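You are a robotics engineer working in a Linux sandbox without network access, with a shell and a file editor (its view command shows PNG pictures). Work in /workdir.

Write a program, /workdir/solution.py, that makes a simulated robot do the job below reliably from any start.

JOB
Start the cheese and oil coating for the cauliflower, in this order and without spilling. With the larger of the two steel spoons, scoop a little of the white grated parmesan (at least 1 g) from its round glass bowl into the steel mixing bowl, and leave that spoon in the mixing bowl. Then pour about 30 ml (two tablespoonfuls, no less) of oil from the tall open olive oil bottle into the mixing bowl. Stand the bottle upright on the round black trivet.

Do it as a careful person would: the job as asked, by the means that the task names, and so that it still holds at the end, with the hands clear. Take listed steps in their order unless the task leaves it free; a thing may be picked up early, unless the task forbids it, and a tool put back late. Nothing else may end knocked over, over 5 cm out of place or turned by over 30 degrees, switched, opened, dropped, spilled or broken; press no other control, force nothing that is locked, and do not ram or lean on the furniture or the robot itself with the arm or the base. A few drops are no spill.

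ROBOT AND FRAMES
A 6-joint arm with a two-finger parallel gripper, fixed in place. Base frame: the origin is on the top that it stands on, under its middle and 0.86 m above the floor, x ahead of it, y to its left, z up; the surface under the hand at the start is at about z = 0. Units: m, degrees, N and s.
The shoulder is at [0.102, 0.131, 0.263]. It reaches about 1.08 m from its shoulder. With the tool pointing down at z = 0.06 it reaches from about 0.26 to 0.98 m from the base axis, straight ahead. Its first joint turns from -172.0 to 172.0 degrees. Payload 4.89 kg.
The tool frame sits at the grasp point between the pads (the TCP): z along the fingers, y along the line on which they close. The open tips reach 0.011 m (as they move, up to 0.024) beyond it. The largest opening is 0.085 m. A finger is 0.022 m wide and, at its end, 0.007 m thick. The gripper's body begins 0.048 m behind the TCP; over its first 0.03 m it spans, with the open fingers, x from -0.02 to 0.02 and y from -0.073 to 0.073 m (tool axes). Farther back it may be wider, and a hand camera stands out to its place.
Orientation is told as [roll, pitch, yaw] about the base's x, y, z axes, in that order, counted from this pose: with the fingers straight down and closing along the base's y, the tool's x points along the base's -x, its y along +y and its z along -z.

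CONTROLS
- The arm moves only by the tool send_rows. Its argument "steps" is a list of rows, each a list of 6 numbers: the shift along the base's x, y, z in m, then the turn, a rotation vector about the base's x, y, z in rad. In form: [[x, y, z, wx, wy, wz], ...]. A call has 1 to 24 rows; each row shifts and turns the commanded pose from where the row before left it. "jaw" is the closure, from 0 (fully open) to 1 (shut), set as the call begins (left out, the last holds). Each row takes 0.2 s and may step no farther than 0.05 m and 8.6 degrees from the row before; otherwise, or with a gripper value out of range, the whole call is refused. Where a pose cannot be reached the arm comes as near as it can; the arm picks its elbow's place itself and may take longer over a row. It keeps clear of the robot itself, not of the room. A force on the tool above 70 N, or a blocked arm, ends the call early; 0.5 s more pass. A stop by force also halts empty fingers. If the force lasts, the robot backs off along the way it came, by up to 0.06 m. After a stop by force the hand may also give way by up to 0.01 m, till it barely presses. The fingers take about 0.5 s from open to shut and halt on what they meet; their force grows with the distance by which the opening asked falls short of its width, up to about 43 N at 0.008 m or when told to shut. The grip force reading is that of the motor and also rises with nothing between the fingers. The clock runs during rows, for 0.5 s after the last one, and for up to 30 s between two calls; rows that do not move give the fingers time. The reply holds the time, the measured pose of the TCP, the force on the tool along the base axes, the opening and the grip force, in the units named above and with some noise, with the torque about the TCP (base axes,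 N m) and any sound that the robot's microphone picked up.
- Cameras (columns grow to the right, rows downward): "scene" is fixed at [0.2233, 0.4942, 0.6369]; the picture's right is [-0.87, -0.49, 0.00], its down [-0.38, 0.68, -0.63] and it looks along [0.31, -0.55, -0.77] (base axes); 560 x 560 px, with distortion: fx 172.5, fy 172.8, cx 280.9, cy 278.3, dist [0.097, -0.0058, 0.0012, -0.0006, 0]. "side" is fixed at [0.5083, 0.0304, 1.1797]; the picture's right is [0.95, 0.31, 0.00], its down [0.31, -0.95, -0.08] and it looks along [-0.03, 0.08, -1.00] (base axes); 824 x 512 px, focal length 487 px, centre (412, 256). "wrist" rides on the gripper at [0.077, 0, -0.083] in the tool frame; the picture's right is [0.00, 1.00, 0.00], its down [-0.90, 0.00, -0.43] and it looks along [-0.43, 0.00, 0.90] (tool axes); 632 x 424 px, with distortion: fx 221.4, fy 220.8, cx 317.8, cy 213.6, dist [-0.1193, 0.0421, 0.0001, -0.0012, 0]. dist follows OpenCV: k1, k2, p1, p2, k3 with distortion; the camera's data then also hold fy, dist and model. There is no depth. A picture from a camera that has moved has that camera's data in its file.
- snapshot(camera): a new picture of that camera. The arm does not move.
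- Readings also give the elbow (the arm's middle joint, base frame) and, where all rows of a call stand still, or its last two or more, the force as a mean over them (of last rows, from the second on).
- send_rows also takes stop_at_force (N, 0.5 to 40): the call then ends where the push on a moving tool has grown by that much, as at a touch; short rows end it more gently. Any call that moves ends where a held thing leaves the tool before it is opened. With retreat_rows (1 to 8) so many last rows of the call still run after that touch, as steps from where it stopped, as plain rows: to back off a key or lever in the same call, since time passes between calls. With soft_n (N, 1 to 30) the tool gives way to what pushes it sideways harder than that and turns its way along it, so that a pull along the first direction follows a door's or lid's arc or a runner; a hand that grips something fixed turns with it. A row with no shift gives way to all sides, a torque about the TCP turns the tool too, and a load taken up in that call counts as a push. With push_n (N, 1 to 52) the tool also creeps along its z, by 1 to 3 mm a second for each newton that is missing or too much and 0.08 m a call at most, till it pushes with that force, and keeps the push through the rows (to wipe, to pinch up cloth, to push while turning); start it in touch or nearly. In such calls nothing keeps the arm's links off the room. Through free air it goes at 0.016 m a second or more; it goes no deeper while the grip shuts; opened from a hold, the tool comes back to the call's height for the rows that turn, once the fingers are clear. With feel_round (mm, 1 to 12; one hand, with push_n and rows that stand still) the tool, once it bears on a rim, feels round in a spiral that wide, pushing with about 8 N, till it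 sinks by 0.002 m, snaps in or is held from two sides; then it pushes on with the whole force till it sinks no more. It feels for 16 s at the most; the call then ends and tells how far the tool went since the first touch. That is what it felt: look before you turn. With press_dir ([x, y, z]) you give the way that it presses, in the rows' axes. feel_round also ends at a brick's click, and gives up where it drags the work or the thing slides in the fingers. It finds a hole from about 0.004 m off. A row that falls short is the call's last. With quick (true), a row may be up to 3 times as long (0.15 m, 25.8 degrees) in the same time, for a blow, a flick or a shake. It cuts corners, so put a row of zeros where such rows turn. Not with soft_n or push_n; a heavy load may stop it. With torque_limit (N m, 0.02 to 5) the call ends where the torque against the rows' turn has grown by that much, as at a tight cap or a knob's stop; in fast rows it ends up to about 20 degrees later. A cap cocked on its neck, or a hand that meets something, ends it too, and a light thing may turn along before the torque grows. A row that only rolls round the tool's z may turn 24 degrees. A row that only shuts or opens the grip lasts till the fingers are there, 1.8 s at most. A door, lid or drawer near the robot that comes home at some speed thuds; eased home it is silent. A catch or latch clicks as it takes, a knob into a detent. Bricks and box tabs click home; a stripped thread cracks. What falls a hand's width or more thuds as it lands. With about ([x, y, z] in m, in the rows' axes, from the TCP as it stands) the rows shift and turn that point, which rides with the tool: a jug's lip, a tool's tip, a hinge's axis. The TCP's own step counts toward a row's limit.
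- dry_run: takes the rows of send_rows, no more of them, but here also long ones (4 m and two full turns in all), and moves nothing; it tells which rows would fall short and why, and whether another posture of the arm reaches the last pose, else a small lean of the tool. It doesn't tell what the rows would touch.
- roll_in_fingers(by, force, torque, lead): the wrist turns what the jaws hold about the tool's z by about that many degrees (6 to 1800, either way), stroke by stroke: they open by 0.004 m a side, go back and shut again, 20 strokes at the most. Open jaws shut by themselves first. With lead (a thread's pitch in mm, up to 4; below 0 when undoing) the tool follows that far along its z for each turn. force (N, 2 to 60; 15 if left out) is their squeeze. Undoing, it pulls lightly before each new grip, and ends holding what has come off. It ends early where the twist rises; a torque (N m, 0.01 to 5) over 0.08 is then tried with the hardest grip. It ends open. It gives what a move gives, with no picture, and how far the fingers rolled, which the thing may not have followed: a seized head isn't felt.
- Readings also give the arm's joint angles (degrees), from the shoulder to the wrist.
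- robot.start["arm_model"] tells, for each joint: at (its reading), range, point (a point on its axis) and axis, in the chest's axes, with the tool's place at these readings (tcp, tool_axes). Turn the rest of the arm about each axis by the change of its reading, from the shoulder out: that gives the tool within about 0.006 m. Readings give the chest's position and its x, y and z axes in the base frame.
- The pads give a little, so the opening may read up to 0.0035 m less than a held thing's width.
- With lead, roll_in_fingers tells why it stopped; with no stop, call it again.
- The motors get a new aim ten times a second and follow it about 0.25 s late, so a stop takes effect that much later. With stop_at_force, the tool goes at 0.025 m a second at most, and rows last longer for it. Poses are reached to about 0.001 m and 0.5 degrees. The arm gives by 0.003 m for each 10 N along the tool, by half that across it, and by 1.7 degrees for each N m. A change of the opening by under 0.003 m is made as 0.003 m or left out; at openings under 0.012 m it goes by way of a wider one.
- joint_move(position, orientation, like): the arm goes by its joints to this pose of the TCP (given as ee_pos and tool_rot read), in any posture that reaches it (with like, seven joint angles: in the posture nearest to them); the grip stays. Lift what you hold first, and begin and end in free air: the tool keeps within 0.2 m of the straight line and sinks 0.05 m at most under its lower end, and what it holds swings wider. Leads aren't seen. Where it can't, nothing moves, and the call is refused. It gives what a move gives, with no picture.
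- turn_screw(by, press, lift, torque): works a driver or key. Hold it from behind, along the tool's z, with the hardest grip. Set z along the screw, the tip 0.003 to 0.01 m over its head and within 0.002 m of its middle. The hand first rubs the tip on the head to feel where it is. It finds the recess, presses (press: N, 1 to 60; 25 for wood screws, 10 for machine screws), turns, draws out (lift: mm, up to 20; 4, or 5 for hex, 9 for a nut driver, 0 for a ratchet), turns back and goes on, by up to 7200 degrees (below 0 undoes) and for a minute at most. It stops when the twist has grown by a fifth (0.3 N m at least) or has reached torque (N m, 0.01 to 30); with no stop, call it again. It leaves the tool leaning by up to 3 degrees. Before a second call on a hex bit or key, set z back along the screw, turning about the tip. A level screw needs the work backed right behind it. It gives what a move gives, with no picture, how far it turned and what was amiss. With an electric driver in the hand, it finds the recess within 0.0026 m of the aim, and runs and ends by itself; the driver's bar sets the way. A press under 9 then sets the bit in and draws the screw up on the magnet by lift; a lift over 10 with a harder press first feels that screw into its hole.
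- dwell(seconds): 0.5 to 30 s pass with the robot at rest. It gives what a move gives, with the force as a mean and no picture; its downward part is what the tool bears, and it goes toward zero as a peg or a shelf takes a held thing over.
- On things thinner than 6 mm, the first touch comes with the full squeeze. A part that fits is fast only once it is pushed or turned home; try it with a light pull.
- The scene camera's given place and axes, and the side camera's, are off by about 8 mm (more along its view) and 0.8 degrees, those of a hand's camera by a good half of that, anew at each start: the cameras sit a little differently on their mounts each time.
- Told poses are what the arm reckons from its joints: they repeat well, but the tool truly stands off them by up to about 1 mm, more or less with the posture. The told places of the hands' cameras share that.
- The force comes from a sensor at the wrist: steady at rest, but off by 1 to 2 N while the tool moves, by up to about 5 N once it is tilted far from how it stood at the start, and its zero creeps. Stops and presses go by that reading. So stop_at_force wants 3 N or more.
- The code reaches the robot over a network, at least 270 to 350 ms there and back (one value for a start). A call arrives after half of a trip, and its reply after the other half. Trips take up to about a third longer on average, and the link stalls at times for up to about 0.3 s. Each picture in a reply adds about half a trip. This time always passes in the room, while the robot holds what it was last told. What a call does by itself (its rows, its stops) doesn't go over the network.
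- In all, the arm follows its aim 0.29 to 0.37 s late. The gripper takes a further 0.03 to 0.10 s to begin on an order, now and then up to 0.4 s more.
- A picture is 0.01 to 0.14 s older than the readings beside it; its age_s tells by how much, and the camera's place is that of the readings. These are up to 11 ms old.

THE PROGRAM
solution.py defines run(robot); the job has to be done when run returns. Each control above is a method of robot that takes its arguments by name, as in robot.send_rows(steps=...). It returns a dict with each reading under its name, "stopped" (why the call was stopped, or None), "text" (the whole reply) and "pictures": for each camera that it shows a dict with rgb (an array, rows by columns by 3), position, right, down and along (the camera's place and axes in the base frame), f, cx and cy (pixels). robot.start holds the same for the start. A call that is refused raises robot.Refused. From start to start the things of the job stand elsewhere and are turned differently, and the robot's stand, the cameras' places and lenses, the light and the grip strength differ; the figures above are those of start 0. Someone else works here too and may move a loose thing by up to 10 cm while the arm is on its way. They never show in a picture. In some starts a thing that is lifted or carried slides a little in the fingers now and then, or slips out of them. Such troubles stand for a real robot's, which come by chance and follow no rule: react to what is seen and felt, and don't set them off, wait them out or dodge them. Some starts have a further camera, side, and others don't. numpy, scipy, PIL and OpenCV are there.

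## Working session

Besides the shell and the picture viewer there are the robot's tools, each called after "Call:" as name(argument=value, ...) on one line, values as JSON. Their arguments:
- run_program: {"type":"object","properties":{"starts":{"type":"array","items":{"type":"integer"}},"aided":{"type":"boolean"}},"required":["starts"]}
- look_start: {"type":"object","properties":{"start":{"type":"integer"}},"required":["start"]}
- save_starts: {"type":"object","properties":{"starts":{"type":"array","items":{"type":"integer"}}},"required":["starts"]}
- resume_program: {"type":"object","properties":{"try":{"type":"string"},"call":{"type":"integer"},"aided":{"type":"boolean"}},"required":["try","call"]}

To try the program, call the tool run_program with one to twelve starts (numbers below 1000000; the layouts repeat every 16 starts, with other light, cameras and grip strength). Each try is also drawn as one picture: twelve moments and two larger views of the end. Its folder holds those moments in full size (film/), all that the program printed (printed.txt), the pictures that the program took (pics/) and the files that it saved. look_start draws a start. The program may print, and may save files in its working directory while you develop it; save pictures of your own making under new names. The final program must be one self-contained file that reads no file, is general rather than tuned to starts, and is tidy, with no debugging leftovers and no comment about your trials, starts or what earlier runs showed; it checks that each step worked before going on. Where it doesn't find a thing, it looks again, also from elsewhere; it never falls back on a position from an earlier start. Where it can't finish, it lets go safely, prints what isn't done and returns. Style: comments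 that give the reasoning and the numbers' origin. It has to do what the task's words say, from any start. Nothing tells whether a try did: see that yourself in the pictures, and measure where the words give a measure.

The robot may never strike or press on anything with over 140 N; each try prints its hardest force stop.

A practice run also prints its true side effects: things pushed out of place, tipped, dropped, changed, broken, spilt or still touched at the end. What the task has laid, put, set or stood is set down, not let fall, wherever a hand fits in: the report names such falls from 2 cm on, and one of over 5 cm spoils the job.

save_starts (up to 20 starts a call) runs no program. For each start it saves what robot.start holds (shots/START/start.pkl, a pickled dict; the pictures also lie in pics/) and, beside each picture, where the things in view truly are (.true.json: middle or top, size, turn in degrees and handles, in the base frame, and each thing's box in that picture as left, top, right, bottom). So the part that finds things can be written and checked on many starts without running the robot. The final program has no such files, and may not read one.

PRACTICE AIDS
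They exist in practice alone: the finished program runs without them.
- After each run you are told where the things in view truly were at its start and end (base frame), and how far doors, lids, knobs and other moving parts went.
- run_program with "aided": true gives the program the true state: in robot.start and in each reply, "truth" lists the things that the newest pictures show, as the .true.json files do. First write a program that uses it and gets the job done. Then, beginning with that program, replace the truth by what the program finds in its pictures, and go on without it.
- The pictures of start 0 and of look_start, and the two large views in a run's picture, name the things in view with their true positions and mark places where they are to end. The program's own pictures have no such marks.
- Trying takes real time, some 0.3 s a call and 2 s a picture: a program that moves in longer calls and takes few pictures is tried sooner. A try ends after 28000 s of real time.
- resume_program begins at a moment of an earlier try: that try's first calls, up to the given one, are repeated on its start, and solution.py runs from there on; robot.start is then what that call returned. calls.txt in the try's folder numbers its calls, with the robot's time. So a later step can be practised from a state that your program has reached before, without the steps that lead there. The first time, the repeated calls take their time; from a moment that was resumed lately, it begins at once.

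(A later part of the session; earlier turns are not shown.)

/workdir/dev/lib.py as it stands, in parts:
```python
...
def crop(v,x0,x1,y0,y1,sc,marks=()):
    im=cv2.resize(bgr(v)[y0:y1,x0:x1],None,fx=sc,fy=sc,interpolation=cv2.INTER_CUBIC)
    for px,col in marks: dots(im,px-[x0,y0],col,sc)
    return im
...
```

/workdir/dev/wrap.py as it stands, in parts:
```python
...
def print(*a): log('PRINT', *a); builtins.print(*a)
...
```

Call:
run_program(starts=[434,435,436,437,438,440,441,443,445,446,449,458])

```text
start 434: the program ran to its end; ended at 321 s after 172 calls; force stops 0; side effects: none; picture: runs/043_start434/film.png
truly, at the start (base frame, m): spoon middle [0.544, -0.626, 0.009], turned -9.0 degrees; parmesan bowl middle [0.624, -0.003, 0.022], turned -45.0 degrees; small mixing bowl middle [0.457, -0.372, 0.039], turned 106.0 degrees; olive oil bottle middle [0.781, -0.69, 0.144], turned 121.0 degrees; trivet middle [0.779, -0.429, 0.009], turned 46.0 degrees
truly, at the end (base frame, m): spoon middle [0.488, -0.343, 0.057], turned -133.0 degrees; parmesan bowl middle [0.624, -0.003, 0.022], turned -45.0 degrees; small mixing bowl middle [0.457, -0.372, 0.039], turned 106.0 degrees; olive oil bottle middle [0.775, -0.43, 0.162], turned 159.0 degrees; trivet middle [0.779, -0.429, 0.009], turned 46.0 degrees; pepper dish middle [0.591, -0.255, 0.012], turned -45.0 degrees; seasoning dish middle [0.672, -0.344, 0.012], turned -46.0 degrees; salt dish middle [0.517, -0.177, 0.012], turned -46.0 degrees; glass oil cup middle [0.799, -0.193, 0.022], turned -45.0 degrees; butter pat middle [0.719, -0.108, 0.016]; butter pat middle [0.69, -0.098, 0.011]; butter bowl middle [0.706, -0.098, 0.021], turned -45.0 degrees; butter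 pat middle [0.718, -0.075, 0.022]; garlic dish middle [0.893, -0.29, 0.012], turned -48.0 degrees; cauliflower middle [0.51, 0.092, 0.052], turned -45.0 degrees
truly, parts that move: dial turns from 0 (shut) to 355 (open) degrees: 0 at the start, 0 to 0 on the way, 0 at the end
Done, with about 2.1 g of cheese and 36 ml of oil as the camera gauges them.

start 435: the program ran to its end; ended at 724 s after 377 calls; force stops 0; side effects: none; picture: runs/043_start435/film.png
truly, at the start (base frame, m): spoon middle [0.908, -0.067, 0.009], turned -124.0 degrees; parmesan bowl middle [0.493, 0.39, 0.022], turned 0.0 degrees; small mixing bowl middle [0.658, -0.027, 0.039], turned -74.0 degrees; olive oil bottle middle [1.06, 0.032, 0.144], turned 116.0 degrees; trivet middle [0.916, 0.211, 0.009], turned -99.0 degrees; pepper dish middle [0.648, 0.188, 0.012], turned 0.0 degrees; salt dish middle [0.54, 0.19, 0.012], turned -1.0 degrees; seasoning dish middle [0.768, 0.182, 0.012], turned -1.0 degrees; butter pat middle [0.607, 0.369, 0.011]; butter bowl middle [0.619, 0.38, 0.021], turned 0.0 degrees; butter pat middle [0.635, 0.382, 0.016]
truly, at the end (base frame, m): spoon middle [0.688, 0.004, 0.057], turned -139.0 degrees; parmesan bowl middle [0.493, 0.39, 0.022], turned 0.0 degrees; small mixing bowl middle [0.658, -0.027, 0.039], turned -74.0 degrees; olive oil bottle middle [0.913, 0.214, 0.162], turned 103.0 degrees; trivet middle [0.916, 0.211, 0.009], turned -99.0 degrees; seasoning dish middle [0.768, 0.182, 0.012], turned -1.0 degrees; pepper dish middle [0.648, 0.188, 0.012], turned 0.0 degrees; glass oil cup middle [0.751, 0.378, 0.022], turned 0.0 degrees; garlic dish middle [0.887, 0.376, 0.012], turned -3.0 degrees; butter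 pat middle [0.635, 0.382, 0.016]; butter bowl middle [0.619, 0.38, 0.021], turned 0.0 degrees; butter pat middle [0.607, 0.369, 0.011]; butter pat middle [0.611, 0.404, 0.022]; salt dish middle [0.54, 0.19, 0.012], turned -1.0 degrees; teaspoon middle [1.13, 0.175, 0.007], turned 4.0 degrees; lid middle [1.16, 0.0, 0.01], turned 0.0 degrees
truly, parts that move: dial turns from 0 (shut) to 355 (open) degrees: 0 at the start, 0 to 0 on the way, 0 at the end; hot plate dial turns from 0 (shut) to -240 (open) degrees: -0 at the start, -0 to -0 on the way, -0 at the end
Trying again: the held thing has slipped
Trying again: the bottle has slid in the fingers
Trying again: the bottle has slid in the fingers
Trying again: the bottle has slid in the fingers
Done, with about 2.3 g of cheese and 35 ml of oil as the camera gauges them.

start 436: the program ran to its end; ended at 321 s after 163 calls; force stops 0; side effects: none; picture: runs/043_start436/film.png
truly, at the start (base frame, m): spoon middle [0.585, -0.069, 0.009], turned 131.0 degrees; parmesan bowl middle [0.193, 0.34, 0.022], turned 0.0 degrees; small mixing bowl middle [0.368, -0.121, 0.039], turned 150.0 degrees; olive oil bottle middle [0.847, 0.051, 0.144], turned -124.0 degrees; trivet middle [0.66, 0.19, 0.009], turned 0.0 degrees; seasoning dish middle [0.468, 0.132, 0.012], turned -1.0 degrees; pepper dish middle [0.348, 0.138, 0.012], turned 0.0 degrees; salt dish middle [0.24, 0.14, 0.012], turned -1.0 degrees
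truly, at the end (base frame, m): spoon middle [0.336, -0.15, 0.058], turned 51.0 degrees; parmesan bowl middle [0.193, 0.34, 0.022], turned 0.0 degrees; small mixing bowl middle [0.368, -0.121, 0.039], turned 150.0 degrees; olive oil bottle middle [0.659, 0.191, 0.162], turned -73.0 degrees; trivet middle [0.66, 0.19, 0.009], turned 0.0 degrees; seasoning dish middle [0.468, 0.132, 0.012], turned -1.0 degrees; garlic dish middle [0.587, 0.326, 0.012], turned -3.0 degrees; pepper dish middle [0.348, 0.138, 0.012], turned 0.0 degrees; glass oil cup middle [0.451, 0.328, 0.022], turned 0.0 degrees; butter pat middle [0.335, 0.332, 0.016]; teaspoon middle [0.83, 0.125, 0.007], turned 4.0 degrees; butter bowl middle [0.319, 0.33, 0.021], turned 0.0 degrees; butter pat middle [0.307, 0.319, 0.011]; salt dish middle [0.24, 0.14, 0.012], turned -1.0 degrees; butter pat middle [0.311, 0.354, 0.022]; lid middle [0.86, -0.05, 0.01], turned 0.0 degrees
Done, with about 2.4 g of cheese and 37 ml of oil as the camera gauges them.

start 437: the program ran to its end; ended at 499 s after 273 calls; force stops 0; side effects: none; picture: runs/043_start437/film.png
truly, at the start (base frame, m): spoon middle [0.684, -0.072, 0.009], turned -80.0 degrees; parmesan bowl middle [0.193, 0.34, 0.022], turned 0.0 degrees; small mixing bowl middle [0.384, -0.039, 0.039], turned 8.0 degrees; olive oil bottle middle [0.853, 0.034, 0.144], turned 14.0 degrees; trivet middle [0.66, 0.19, 0.009], turned 0.0 degrees
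truly, at the end (base frame, m): spoon middle [0.376, -0.084, 0.058], turned 95.0 degrees; parmesan bowl middle [0.193, 0.34, 0.022], turned 0.0 degrees; small mixing bowl middle [0.384, -0.039, 0.039], turned 8.0 degrees; olive oil bottle middle [0.658, 0.19, 0.162], turned 16.0 degrees; trivet middle [0.66, 0.19, 0.009], turned 0.0 degrees; seasoning dish middle [0.468, 0.132, 0.012], turned -1.0 degrees; garlic dish middle [0.587, 0.326, 0.012], turned -3.0 degrees; pepper dish middle [0.348, 0.138, 0.012], turned 0.0 degrees; glass oil cup middle [0.451, 0.328, 0.022], turned 0.0 degrees; butter pat middle [0.335, 0.332, 0.016]; butter bowl middle [0.319, 0.33, 0.021], turned 0.0 degrees; teaspoon middle [0.83, 0.125, 0.007], turned 4.0 degrees; butter pat middle [0.307, 0.319, 0.011]; salt dish middle [0.24, 0.14, 0.012], turned -1.0 degrees; butter pat middle [0.311, 0.354, 0.022]; lid middle [0.86, -0.05, 0.01], turned 0.0 degrees
truly, parts that move: dial turns from 0 (shut) to 355 (open) degrees: 0 at the start, 0 to 0 on the way, 0 at the end
Done, with about 2.2 g of cheese and 37 ml of oil as the camera gauges them.

start 438: the program ran to its end; ended at 322 s after 166 calls; force stops 0; side effects: none; picture: runs/043_start438/film.png
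truly, at the start (base frame, m): spoon middle [0.597, -0.006, 0.009], turned -119.0 degrees; parmesan bowl middle [0.193, 0.34, 0.022], turned 0.0 degrees; small mixing bowl middle [0.383, -0.104, 0.039], turned -71.0 degrees; olive oil bottle middle [0.845, 0.032, 0.144], turned -105.0 degrees; trivet middle [0.66, 0.19, 0.009], turned 0.0 degrees; seasoning dish middle [0.468, 0.132, 0.012], turned -1.0 degrees; pepper dish middle [0.348, 0.138, 0.012], turned 0.0 degrees
truly, at the end (base frame, m): spoon middle [0.365, -0.142, 0.057], turned 65.0 degrees; parmesan bowl middle [0.193, 0.34, 0.022], turned 0.0 degrees; small mixing bowl middle [0.383, -0.104, 0.039], turned -71.0 degrees; olive oil bottle middle [0.658, 0.191, 0.162], turned -73.0 degrees; trivet middle [0.66, 0.19, 0.009], turned 0.0 degrees; seasoning dish middle [0.468, 0.132, 0.012], turned -1.0 degrees; garlic dish middle [0.587, 0.326, 0.012], turned -3.0 degrees; pepper dish middle [0.348, 0.138, 0.012], turned 0.0 degrees; glass oil cup middle [0.451, 0.328, 0.022], turned 0.0 degrees; butter pat middle [0.335, 0.332, 0.016]; butter bowl middle [0.319, 0.33, 0.021], turned 0.0 degrees; teaspoon middle [0.83, 0.125, 0.007], turned 4.0 degrees; butter pat middle [0.307, 0.319, 0.011]; salt dish middle [0.24, 0.14, 0.012], turned -1.0 degrees; butter pat middle [0.311, 0.354, 0.022]; lid middle [0.86, -0.05, 0.01], turned 0.0 degrees
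Done, with about 2.9 g of cheese and 34 ml of oil as the camera gauges them.

start 440: the program ran to its end; ended at 477 s after 248 calls; force stops 0; side effects: none; picture: runs/043_start440/film.png
truly, at the start (base frame, m): spoon middle [0.885, -0.063, 0.009], turned 45.0 degrees; parmesan bowl middle [0.495, 0.321, 0.022], turned 180.0 degrees; small mixing bowl middle [0.664, -0.049, 0.039], turned 127.0 degrees; olive oil bottle middle [1.035, -0.063, 0.144], turned -114.0 degrees; trivet middle [0.948, 0.185, 0.009], turned -179.0 degrees
truly, at the end (base frame, m): spoon middle [0.706, -0.061, 0.058], turned 161.0 degrees; parmesan bowl middle [0.495, 0.321, 0.022], turned 180.0 degrees; small mixing bowl middle [0.664, -0.049, 0.039], turned 127.0 degrees; olive oil bottle middle [0.948, 0.19, 0.162], turned -78.0 degrees; trivet middle [0.948, 0.185, 0.009], turned -179.0 degrees; seasoning dish middle [0.768, 0.182, 0.012], turned -1.0 degrees; pepper dish middle [0.648, 0.188, 0.012], turned 0.0 degrees; glass oil cup middle [0.751, 0.378, 0.022], turned 0.0 degrees; salt dish middle [0.54, 0.19, 0.012], turned -1.0 degrees; garlic dish middle [0.887, 0.376, 0.012], turned -3.0 degrees; butter pat middle [0.635, 0.382, 0.016]; butter bowl middle [0.619, 0.38, 0.021], turned 0.0 degrees; butter pat middle [0.607, 0.369, 0.011]; butter pat middle [0.611, 0.404, 0.022]; teaspoon middle [1.13, 0.175, 0.007], turned 4.0 degrees; lid middle [1.16, 0.0, 0.01], turned 0.0 degrees
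Trying again: the held thing has slipped
Trying again: the bottle has slid in the fingers
Done, with about 3.0 g of cheese and 36 ml of oil as the camera gauges them.

start 441: the program ran to its end; ended at 426 s after 215 calls; force stops 0; side effects: none; picture: runs/043_start441/film.png
truly, at the start (base frame, m): spoon middle [0.648, -0.491, 0.009], turned -65.0 degrees; parmesan bowl middle [0.624, -0.003, 0.022], turned -45.0 degrees; small mixing bowl middle [0.468, -0.371, 0.039], turned 25.0 degrees; olive oil bottle middle [0.729, -0.735, 0.144], turned -122.0 degrees; trivet middle [0.849, -0.438, 0.009], turned -45.0 degrees; salt dish middle [0.517, -0.177, 0.012], turned -46.0 degrees; pepper dish middle [0.591, -0.255, 0.012], turned -45.0 degrees; seasoning dish middle [0.672, -0.344, 0.012], turned -46.0 degrees
truly, at the end (base frame, m): spoon middle [0.502, -0.397, 0.057], turned 147.0 degrees; parmesan bowl middle [0.624, -0.003, 0.022], turned -45.0 degrees; small mixing bowl middle [0.468, -0.371, 0.039], turned 25.0 degrees; olive oil bottle middle [0.849, -0.439, 0.162], turned -111.0 degrees; trivet middle [0.849, -0.438, 0.009], turned -45.0 degrees; seasoning dish middle [0.672, -0.344, 0.012], turned -46.0 degrees; garlic dish middle [0.893, -0.29, 0.012], turned -48.0 degrees; glass oil cup middle [0.799, -0.193, 0.022], turned -45.0 degrees; pepper dish middle [0.591, -0.255, 0.012], turned -45.0 degrees; butter pat middle [0.719, -0.108, 0.016]; butter bowl middle [0.706, -0.098, 0.021], turned -45.0 degrees; butter pat middle [0.69, -0.098, 0.011]; butter pat middle [0.718, -0.075, 0.022]; salt dish middle [0.517, -0.177, 0.012], turned -46.0 degrees; teaspoon middle [0.923, -0.605, 0.007], turned -41.0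 degrees; lid middle [0.82, -0.75, 0.01], turned -45.0 degrees
truly, parts that move: dial turns from 0 (shut) to 355 (open) degrees: 0 at the start, 0 to 0 on the way, 0 at the end
Trying again: the bottle has slid in the fingers
Done, with about 1.9 g of cheese and 35 ml of oil as the camera gauges them.

start 443: the program ran to its end; ended at 758 s after 368 calls; force stops 0; side effects: none; picture: runs/043_start443/film.png
truly, at the start (base frame, m): spoon middle [0.639, -0.529, 0.009], turned -123.0 degrees; parmesan bowl middle [0.66, -0.038, 0.022], turned -45.0 degrees; small mixing bowl middle [0.51, -0.398, 0.039], turned 73.0 degrees; olive oil bottle middle [0.727, -0.789, 0.144], turned -28.0 degrees; trivet middle [0.884, -0.474, 0.009], turned -45.0 degrees
truly, at the end (base frame, m): spoon middle [0.548, -0.421, 0.058], turned 158.0 degrees; parmesan bowl middle [0.66, -0.038, 0.022], turned -45.0 degrees; small mixing bowl middle [0.51, -0.398, 0.039], turned 73.0 degrees; olive oil bottle middle [0.884, -0.474, 0.162], turned -29.0 degrees; trivet middle [0.884, -0.474, 0.009], turned -45.0 degrees; seasoning dish middle [0.707, -0.38, 0.012], turned -46.0 degrees; garlic dish middle [0.928, -0.326, 0.012], turned -48.0 degrees; glass oil cup middle [0.834, -0.228, 0.022], turned -45.0 degrees; pepper dish middle [0.627, -0.29, 0.012], turned -45.0 degrees; butter pat middle [0.755, -0.143, 0.016]; butter bowl middle [0.741, -0.133, 0.021], turned -45.0 degrees; butter pat middle [0.725, -0.133, 0.011]; butter pat middle [0.753, -0.111, 0.022]; salt dish middle [0.552, -0.212, 0.012], turned -46.0 degrees; teaspoon middle [0.958, -0.64, 0.007], turned -41.0 degrees; lid middle [0.856, -0.785, 0.01], turned -45.0 degrees
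truly, parts that move: dial turns from 0 (shut) to 355 (open) degrees: 0 at the start, 0 to 0 on the way, 0 at the end
Trying again: the spoon sits badly in the fingers
Trying again: the spoon sits badly in the fingers
Trying again: the held thing has slipped
Trying again: the spoon sits badly in the fingers
Done, with about 2.1 g of cheese and 36 ml of oil as the camera gauges them.

start 445: the program ran to its end; ended at 362 s after 188 calls; force stops 0; side effects: none; picture: runs/043_start445/film.png
truly, at the start (base frame, m): spoon middle [0.357, -0.52, 0.009], turned -136.0 degrees; parmesan bowl middle [0.386, 0.109, 0.022], turned -42.0 degrees; small mixing bowl middle [0.208, -0.311, 0.039], turned 166.0 degrees; olive oil bottle middle [0.751, -0.423, 0.144], turned -43.0 degrees; trivet middle [0.521, -0.364, 0.009], turned 49.0 degrees
truly, at the end (base frame, m): spoon middle [0.178, -0.343, 0.058], turned 55.0 degrees; parmesan bowl middle [0.386, 0.109, 0.022], turned -42.0 degrees; small mixing bowl middle [0.208, -0.311, 0.039], turned 166.0 degrees; olive oil bottle middle [0.521, -0.359, 0.162], turned -70.0 degrees; trivet middle [0.521, -0.364, 0.009], turned 49.0 degrees; seasoning dish middle [0.424, -0.238, 0.012], turned -46.0 degrees; pepper dish middle [0.344, -0.149, 0.012], turned -45.0 degrees; glass oil cup middle [0.551, -0.086, 0.022], turned -45.0 degrees; garlic dish middle [0.645, -0.184, 0.012], turned -47.0 degrees; butter pat middle [0.472, -0.002, 0.016]; butter bowl middle [0.459, 0.008, 0.021], turned -45.0 degrees; butter pat middle [0.442, 0.008, 0.011]; salt dish middle [0.269, -0.071, 0.012], turned -46.0 degrees; butter pat middle [0.47, 0.031, 0.022]; teaspoon middle [0.675, -0.498, 0.007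], turned -41.0 degrees; lid middle [0.573, -0.643, 0.01], turned -45.0 degrees
truly, parts that move: dial turns from 0 (shut) to 355 (open) degrees: 0 at the start, 0 to 0 on the way, 0 at the end
Done, with about 2.5 g of cheese and 34 ml of oil as the camera gauges them.

start 446: the program ran to its end; ended at 429 s after 219 calls; force stops 0; side effects: none; picture: runs/043_start446/film.png
truly, at the start (base frame, m): spoon middle [0.688, -0.581, 0.009], turned 139.0 degrees; parmesan bowl middle [0.695, -0.073, 0.022], turned -45.0 degrees; small mixing bowl middle [0.458, -0.516, 0.039], turned -142.0 degrees; olive oil bottle middle [0.719, -0.798, 0.144], turned 115.0 degrees; trivet middle [0.919, -0.509, 0.009], turned -45.0 degrees; cauliflower middle [0.581, 0.022, 0.052], turned -45.0 degrees; steel pot middle [0.283, 0.262, 0.139], turned -45.0 degrees
truly, at the end (base frame, m): spoon middle [0.486, -0.475, 0.06], turned -116.0 degrees; parmesan bowl middle [0.695, -0.073, 0.022], turned -45.0 degrees; small mixing bowl middle [0.458, -0.516, 0.039], turned -142.0 degrees; olive oil bottle middle [0.922, -0.51, 0.162], turned 152.0 degrees; trivet middle [0.919, -0.509, 0.009], turned -45.0 degrees; seasoning dish middle [0.743, -0.415, 0.012], turned -46.0 degrees; garlic dish middle [0.964, -0.361, 0.012], turned -47.0 degrees; glass oil cup middle [0.869, -0.263, 0.022], turned -45.0 degrees; pepper dish middle [0.662, -0.325, 0.012], turned -45.0 degrees; butter pat middle [0.79, -0.178, 0.016]; butter bowl middle [0.777, -0.168, 0.021], turned -45.0 degrees; butter pat middle [0.761, -0.168, 0.011]; teaspoon middle [0.994, -0.675, 0.007], turned -41.0 degrees; butter pat middle [0.788, -0.146, 0.022]; salt dish middle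 [0.587, -0.247, 0.012], turned -46.0 degrees; lid middle [0.891, -0.82, 0.01], turned -45.0 degrees
truly, parts that move: dial turns from 0 (shut) to 355 (open) degrees: 0 at the start, 0 to 0 on the way, 0 at the end
Done, with about 2.2 g of cheese and 36 ml of oil as the camera gauges them.

start 449: the program ran to its end; ended at 435 s after 213 calls; force stops 0; side effects: none; picture: runs/043_start449/film.png
truly, at the start (base frame, m): spoon middle [0.376, -0.484, 0.009], turned -54.0 degrees; parmesan bowl middle [0.377, 0.103, 0.022], turned -45.0 degrees; small mixing bowl middle [0.21, -0.305, 0.039], turned -33.0 degrees; olive oil bottle middle [0.659, -0.671, 0.144], turned -125.0 degrees; trivet middle [0.533, -0.329, 0.009], turned -46.0 degrees; glass oil cup middle [0.551, -0.086, 0.022], turned -45.0 degrees; butter pat middle [0.472, -0.002, 0.016]; butter pat middle [0.47, 0.031, 0.022]; butter bowl middle [0.459, 0.008, 0.021], turned -45.0 degrees; butter pat middle [0.442, 0.008, 0.011]; garlic dish middle [0.645, -0.184, 0.012], turned -47.0 degrees; pepper dish middle [0.344, -0.149, 0.012], turned -45.0 degrees; seasoning dish middle [0.424, -0.238, 0.012], turned -46.0 degrees; salt dish middle [0.269, -0.071, 0.012], turned -46.0 degrees; oven glove middle [0.573, 0.235, 0.014], turned -43.0 degrees
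truly, at the end (base frame, m): spoon middle [0.172, -0.324, 0.058], turned 21.0 degrees; parmesan bowl middle [0.377, 0.103, 0.022], turned -44.0 degrees; small mixing bowl middle [0.21, -0.305, 0.039], turned -32.0 degrees; olive oil bottle middle [0.535, -0.323, 0.162], turned -127.0 degrees; trivet middle [0.533, -0.329, 0.009], turned -46.0 degrees; seasoning dish middle [0.424, -0.238, 0.012], turned -46.0 degrees; pepper dish middle [0.344, -0.149, 0.012], turned -45.0 degrees; glass oil cup middle [0.551, -0.086, 0.022], turned -45.0 degrees; garlic dish middle [0.645, -0.184, 0.012], turned -47.0 degrees; salt dish middle [0.269, -0.071, 0.012], turned -46.0 degrees; butter pat middle [0.472, -0.002, 0.016]; butter bowl middle [0.459, 0.008, 0.021], turned -45.0 degrees; butter pat middle [0.442, 0.008, 0.011]; butter pat middle [0.47, 0.031, 0.022]; teaspoon middle [0.675, -0.498, 0.007], turned -41.0 degrees; lid middle [0.573, -0.643, 0.01], turned -45.0 degrees
truly, parts that move: dial turns from 0 (shut) to 355 (open) degrees: 0 at the start, 0 to 0 on the way, 0 at the end
Done, with about 2.3 g of cheese and 38 ml of oil as the camera gauges them.

start 458: the program ran to its end; ended at 363 s after 186 calls; force stops 0; side effects: none; picture: runs/043_start458/film.png
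truly, at the start (base frame, m): spoon middle [0.451, -0.52, 0.009], turned 20.0 degrees; parmesan bowl middle [0.377, 0.103, 0.022], turned -45.0 degrees; small mixing bowl middle [0.216, -0.286, 0.039], turned 167.0 degrees; olive oil bottle middle [0.636, -0.677, 0.144], turned 61.0 degrees; trivet middle [0.601, -0.332, 0.009], turned -45.0 degrees
truly, at the end (base frame, m): spoon middle [0.197, -0.326, 0.058], turned 56.0 degrees; parmesan bowl middle [0.377, 0.103, 0.022], turned -45.0 degrees; small mixing bowl middle [0.216, -0.286, 0.039], turned 167.0 degrees; olive oil bottle middle [0.604, -0.329, 0.162], turned 28.0 degrees; trivet middle [0.601, -0.332, 0.009], turned -45.0 degrees; garlic dish middle [0.645, -0.184, 0.012], turned -48.0 degrees; glass oil cup middle [0.551, -0.087, 0.022], turned -45.0 degrees; seasoning dish middle [0.424, -0.238, 0.012], turned -46.0 degrees; pepper dish middle [0.344, -0.149, 0.012], turned -45.0 degrees; butter pat middle [0.472, -0.002, 0.016]; butter bowl middle [0.459, 0.008, 0.021], turned -45.0 degrees; butter pat middle [0.442, 0.008, 0.011]; butter pat middle [0.47, 0.031, 0.022]; salt dish middle [0.269, -0.071, 0.012], turned -46.0 degrees; teaspoon middle [0.675, -0.499, 0.007], turned -41.0 degrees; potted succulent middle [0.929, -0.083, 0.071], turned -45.0 degrees
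truly, parts that move: dial turns from 0 (shut) to 355 (open) degrees: 0 at the start, 0 to 0 on the way, 0 at the end
Trying again: the held thing has slipped
Done, with about 3.0 g of cheese and 34 ml of oil as the camera gauges them.
```

```bash
cd /workdir; cmp solution.py dev/final_v16.py && echo same; cat dev/t135.py; ls -d runs/043* 2>/dev/null | head -20; ls | head -30
```

```text
same
import glob,json,numpy as np
from PIL import Image,ImageDraw
B={417:(.21,-.305),423:(.448,-.487),424:(.735,-.065),425:(.468,-.37),427:(.51,-.398),428:(.391,-.103),429:(.208,-.311),430:(.458,-.516),431:(.386,-.054),432:(.411,-.087),433:(.21,-.305),442:(.216,-.286)}
W=Image.new('RGB',(4*380,3*380)); V=Image.new('RGB',(4*400,3*400))
for i,(s,b) in enumerate(B.items()):
    d0='/workdir/runs/042_start%d'%s; best=None
    for f in sorted(glob.glob(d0+'/pics/*_wrist.json'))[8:]:
        c=json.load(open(f)); d=np.array([*b,0.005])-c['position']; z=d@c['along']
        if c['along'][2]<-.7 and z>0 and np.hypot(*d[:2])<.13 and .17<np.linalg.norm(d)<.45:
            x,y=d@c['right']/z,d@c['down']/z; r=x*x+y*y; k=1+c['dist'][0]*r+c['dist'][1]*r*r
            u,v=c['cx']+c['f']*x*k,c['cy']+c['f']*y*k
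            if 30<u<600 and 20<v<300: best=(f,u,v,c['f']*.05/z)
    f,u,v,h=best; im=Image.open(f[:-4]+'png').convert('RGB').crop((u-h,v-h,u+h,v+h)).resize((380,380),Image.BICUBIC)
    ImageDraw.Draw(im).text((3,3),'%d %s'%(s,f[-14:-11]),fill='red'); W.paste(im,((i%4)*380,(i//4)*380))
    im=Image.open(sorted(glob.glob(d0+'/film/*.png'))[-1]).convert('RGB').crop((120,0,520,400))
    ImageDraw.Draw(im).text((3,3),str(s),fill='red'); V.paste(im,((i%4)*400,(i//4)*400))
W.save('/tmp/a.png'); V.save('/tmp/b.png')
runs/043_start434
runs/043_start435
runs/043_start436
runs/043_start437
runs/043_start438
runs/043_start440
runs/043_start441
runs/043_start443
runs/043_start445
runs/043_start446
runs/043_start449
runs/043_start458
__pycache__
dev
dump.py
pics
runs
shots
solution.py
start0
```

```bash
cd /workdir; sed -e 's/^B=.*/B={434:(.457,-.372),435:(.658,-.027),436:(.368,-.121),437:(.384,-.039),438:(.383,-.104),440:(.664,-.049),441:(.468,-.371),443:(.51,-.398),445:(.208,-.311),446:(.458,-.516),449:(.21,-.305),458:(.216,-.286)}/' -e 's/042_start/043_start/' dev/t135.py > dev/t136.py; python3 dev/t136.py; ls runs/043_start435 runs/043_start435/film; for s in 435 440 443 458; do echo "== $s"; cat runs/043_start$s/printed.txt; done
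```

```text
runs/043_start435:
calls.txt
film
film.png
pics
printed.txt
solution.py

runs/043_start435/film:
00_0s.png
01_55s.png
02_83s.png
03_112s.png
04_144s.png
05_183s.png
06_251s.png
07_315s.png
08_388s.png
09_480s.png
10_593s.png
11_724s.png
== 435
Trying again: the held thing has slipped
Trying again: the bottle has slid in the fingers
Trying again: the bottle has slid in the fingers
Trying again: the bottle has slid in the fingers
Done, with about 2.3 g of cheese and 35 ml of oil as the camera gauges them.
== 440
Trying again: the held thing has slipped
Trying again: the bottle has slid in the fingers
Done, with about 3.0 g of cheese and 36 ml of oil as the camera gauges them.
== 443
Trying again: the spoon sits badly in the fingers
Trying again: the spoon sits badly in the fingers
Trying again: the held thing has slipped
Trying again: the spoon sits badly in the fingers
Done, with about 2.1 g of cheese and 36 ml of oil as the camera gauges them.
== 458
Trying again: the held thing has slipped
Done, with about 3.0 g of cheese and 34 ml of oil as the camera gauges them.
```

View /tmp/a.png

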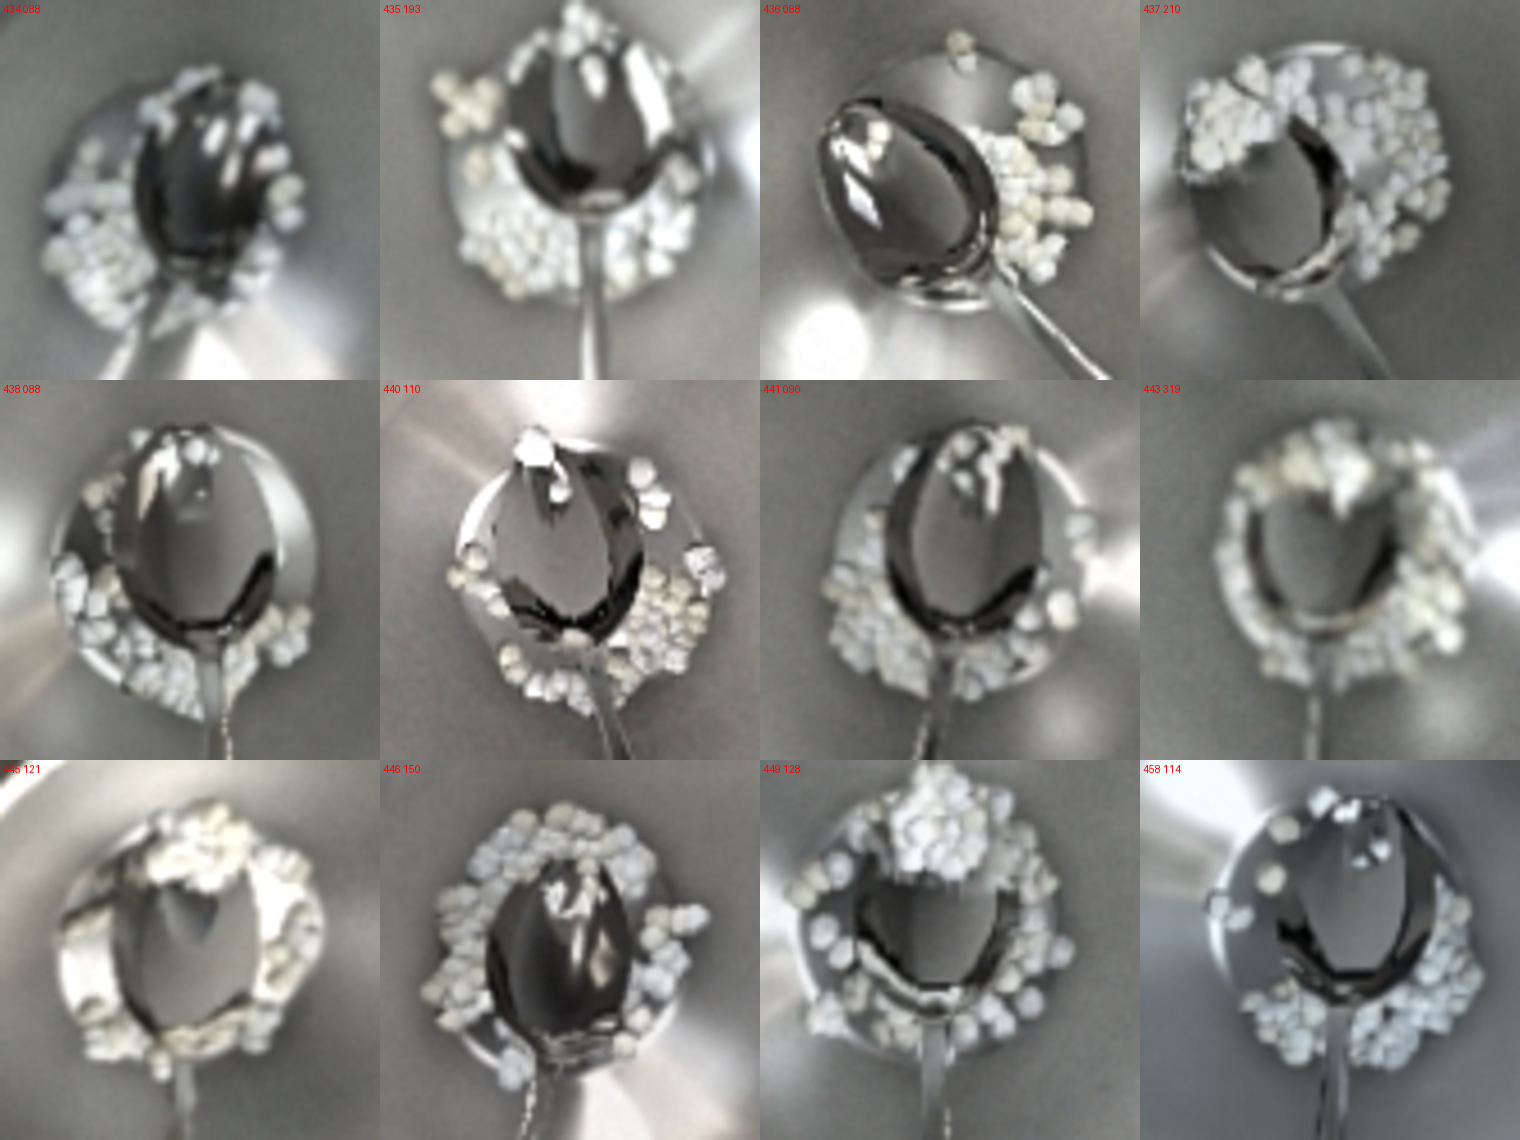

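View /tmp/b.png

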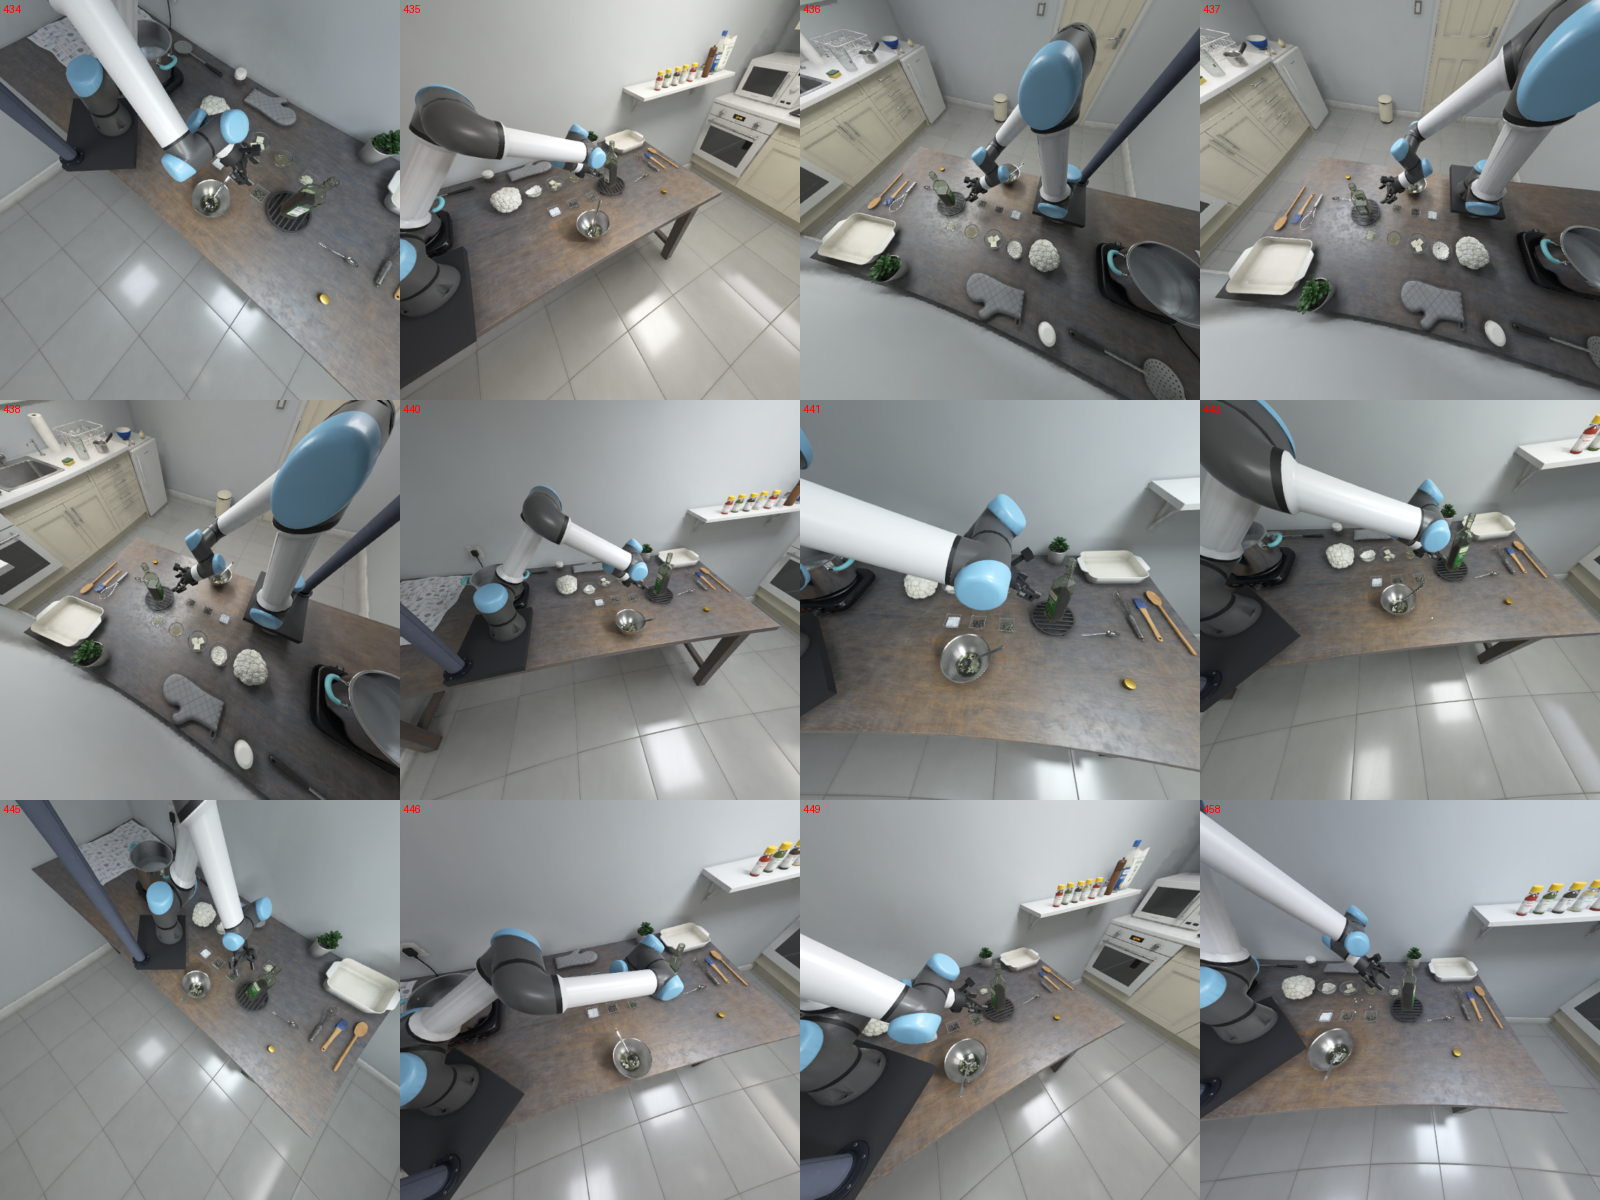

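```bash
cd /workdir; python3 - <<'E'
import glob
from PIL import Image,ImageDraw
W=Image.new('RGB',(1600,1200))
box={435:(230,130,390,250),440:(260,150,420,270),443:(260,130,420,250),458:(220,160,380,280)}
for i,(s,b) in enumerate(box.items()):
    f=sorted(glob.glob('runs/043_start%d/film/*.png'%s))[-1]
    im=Image.open(f).convert('RGB'); print(im.size)
    im=im.crop(b).resize((800,600),Image.LANCZOS)
    ImageDraw.Draw(im).text((3,3),str(s),fill='red'); W.paste(im,((i%2)*800,(i//2)*600))
W.save('/tmp/c.png')
E
```

```text
(640, 400)
(640, 400)
(640, 400)
(640, 400)
```

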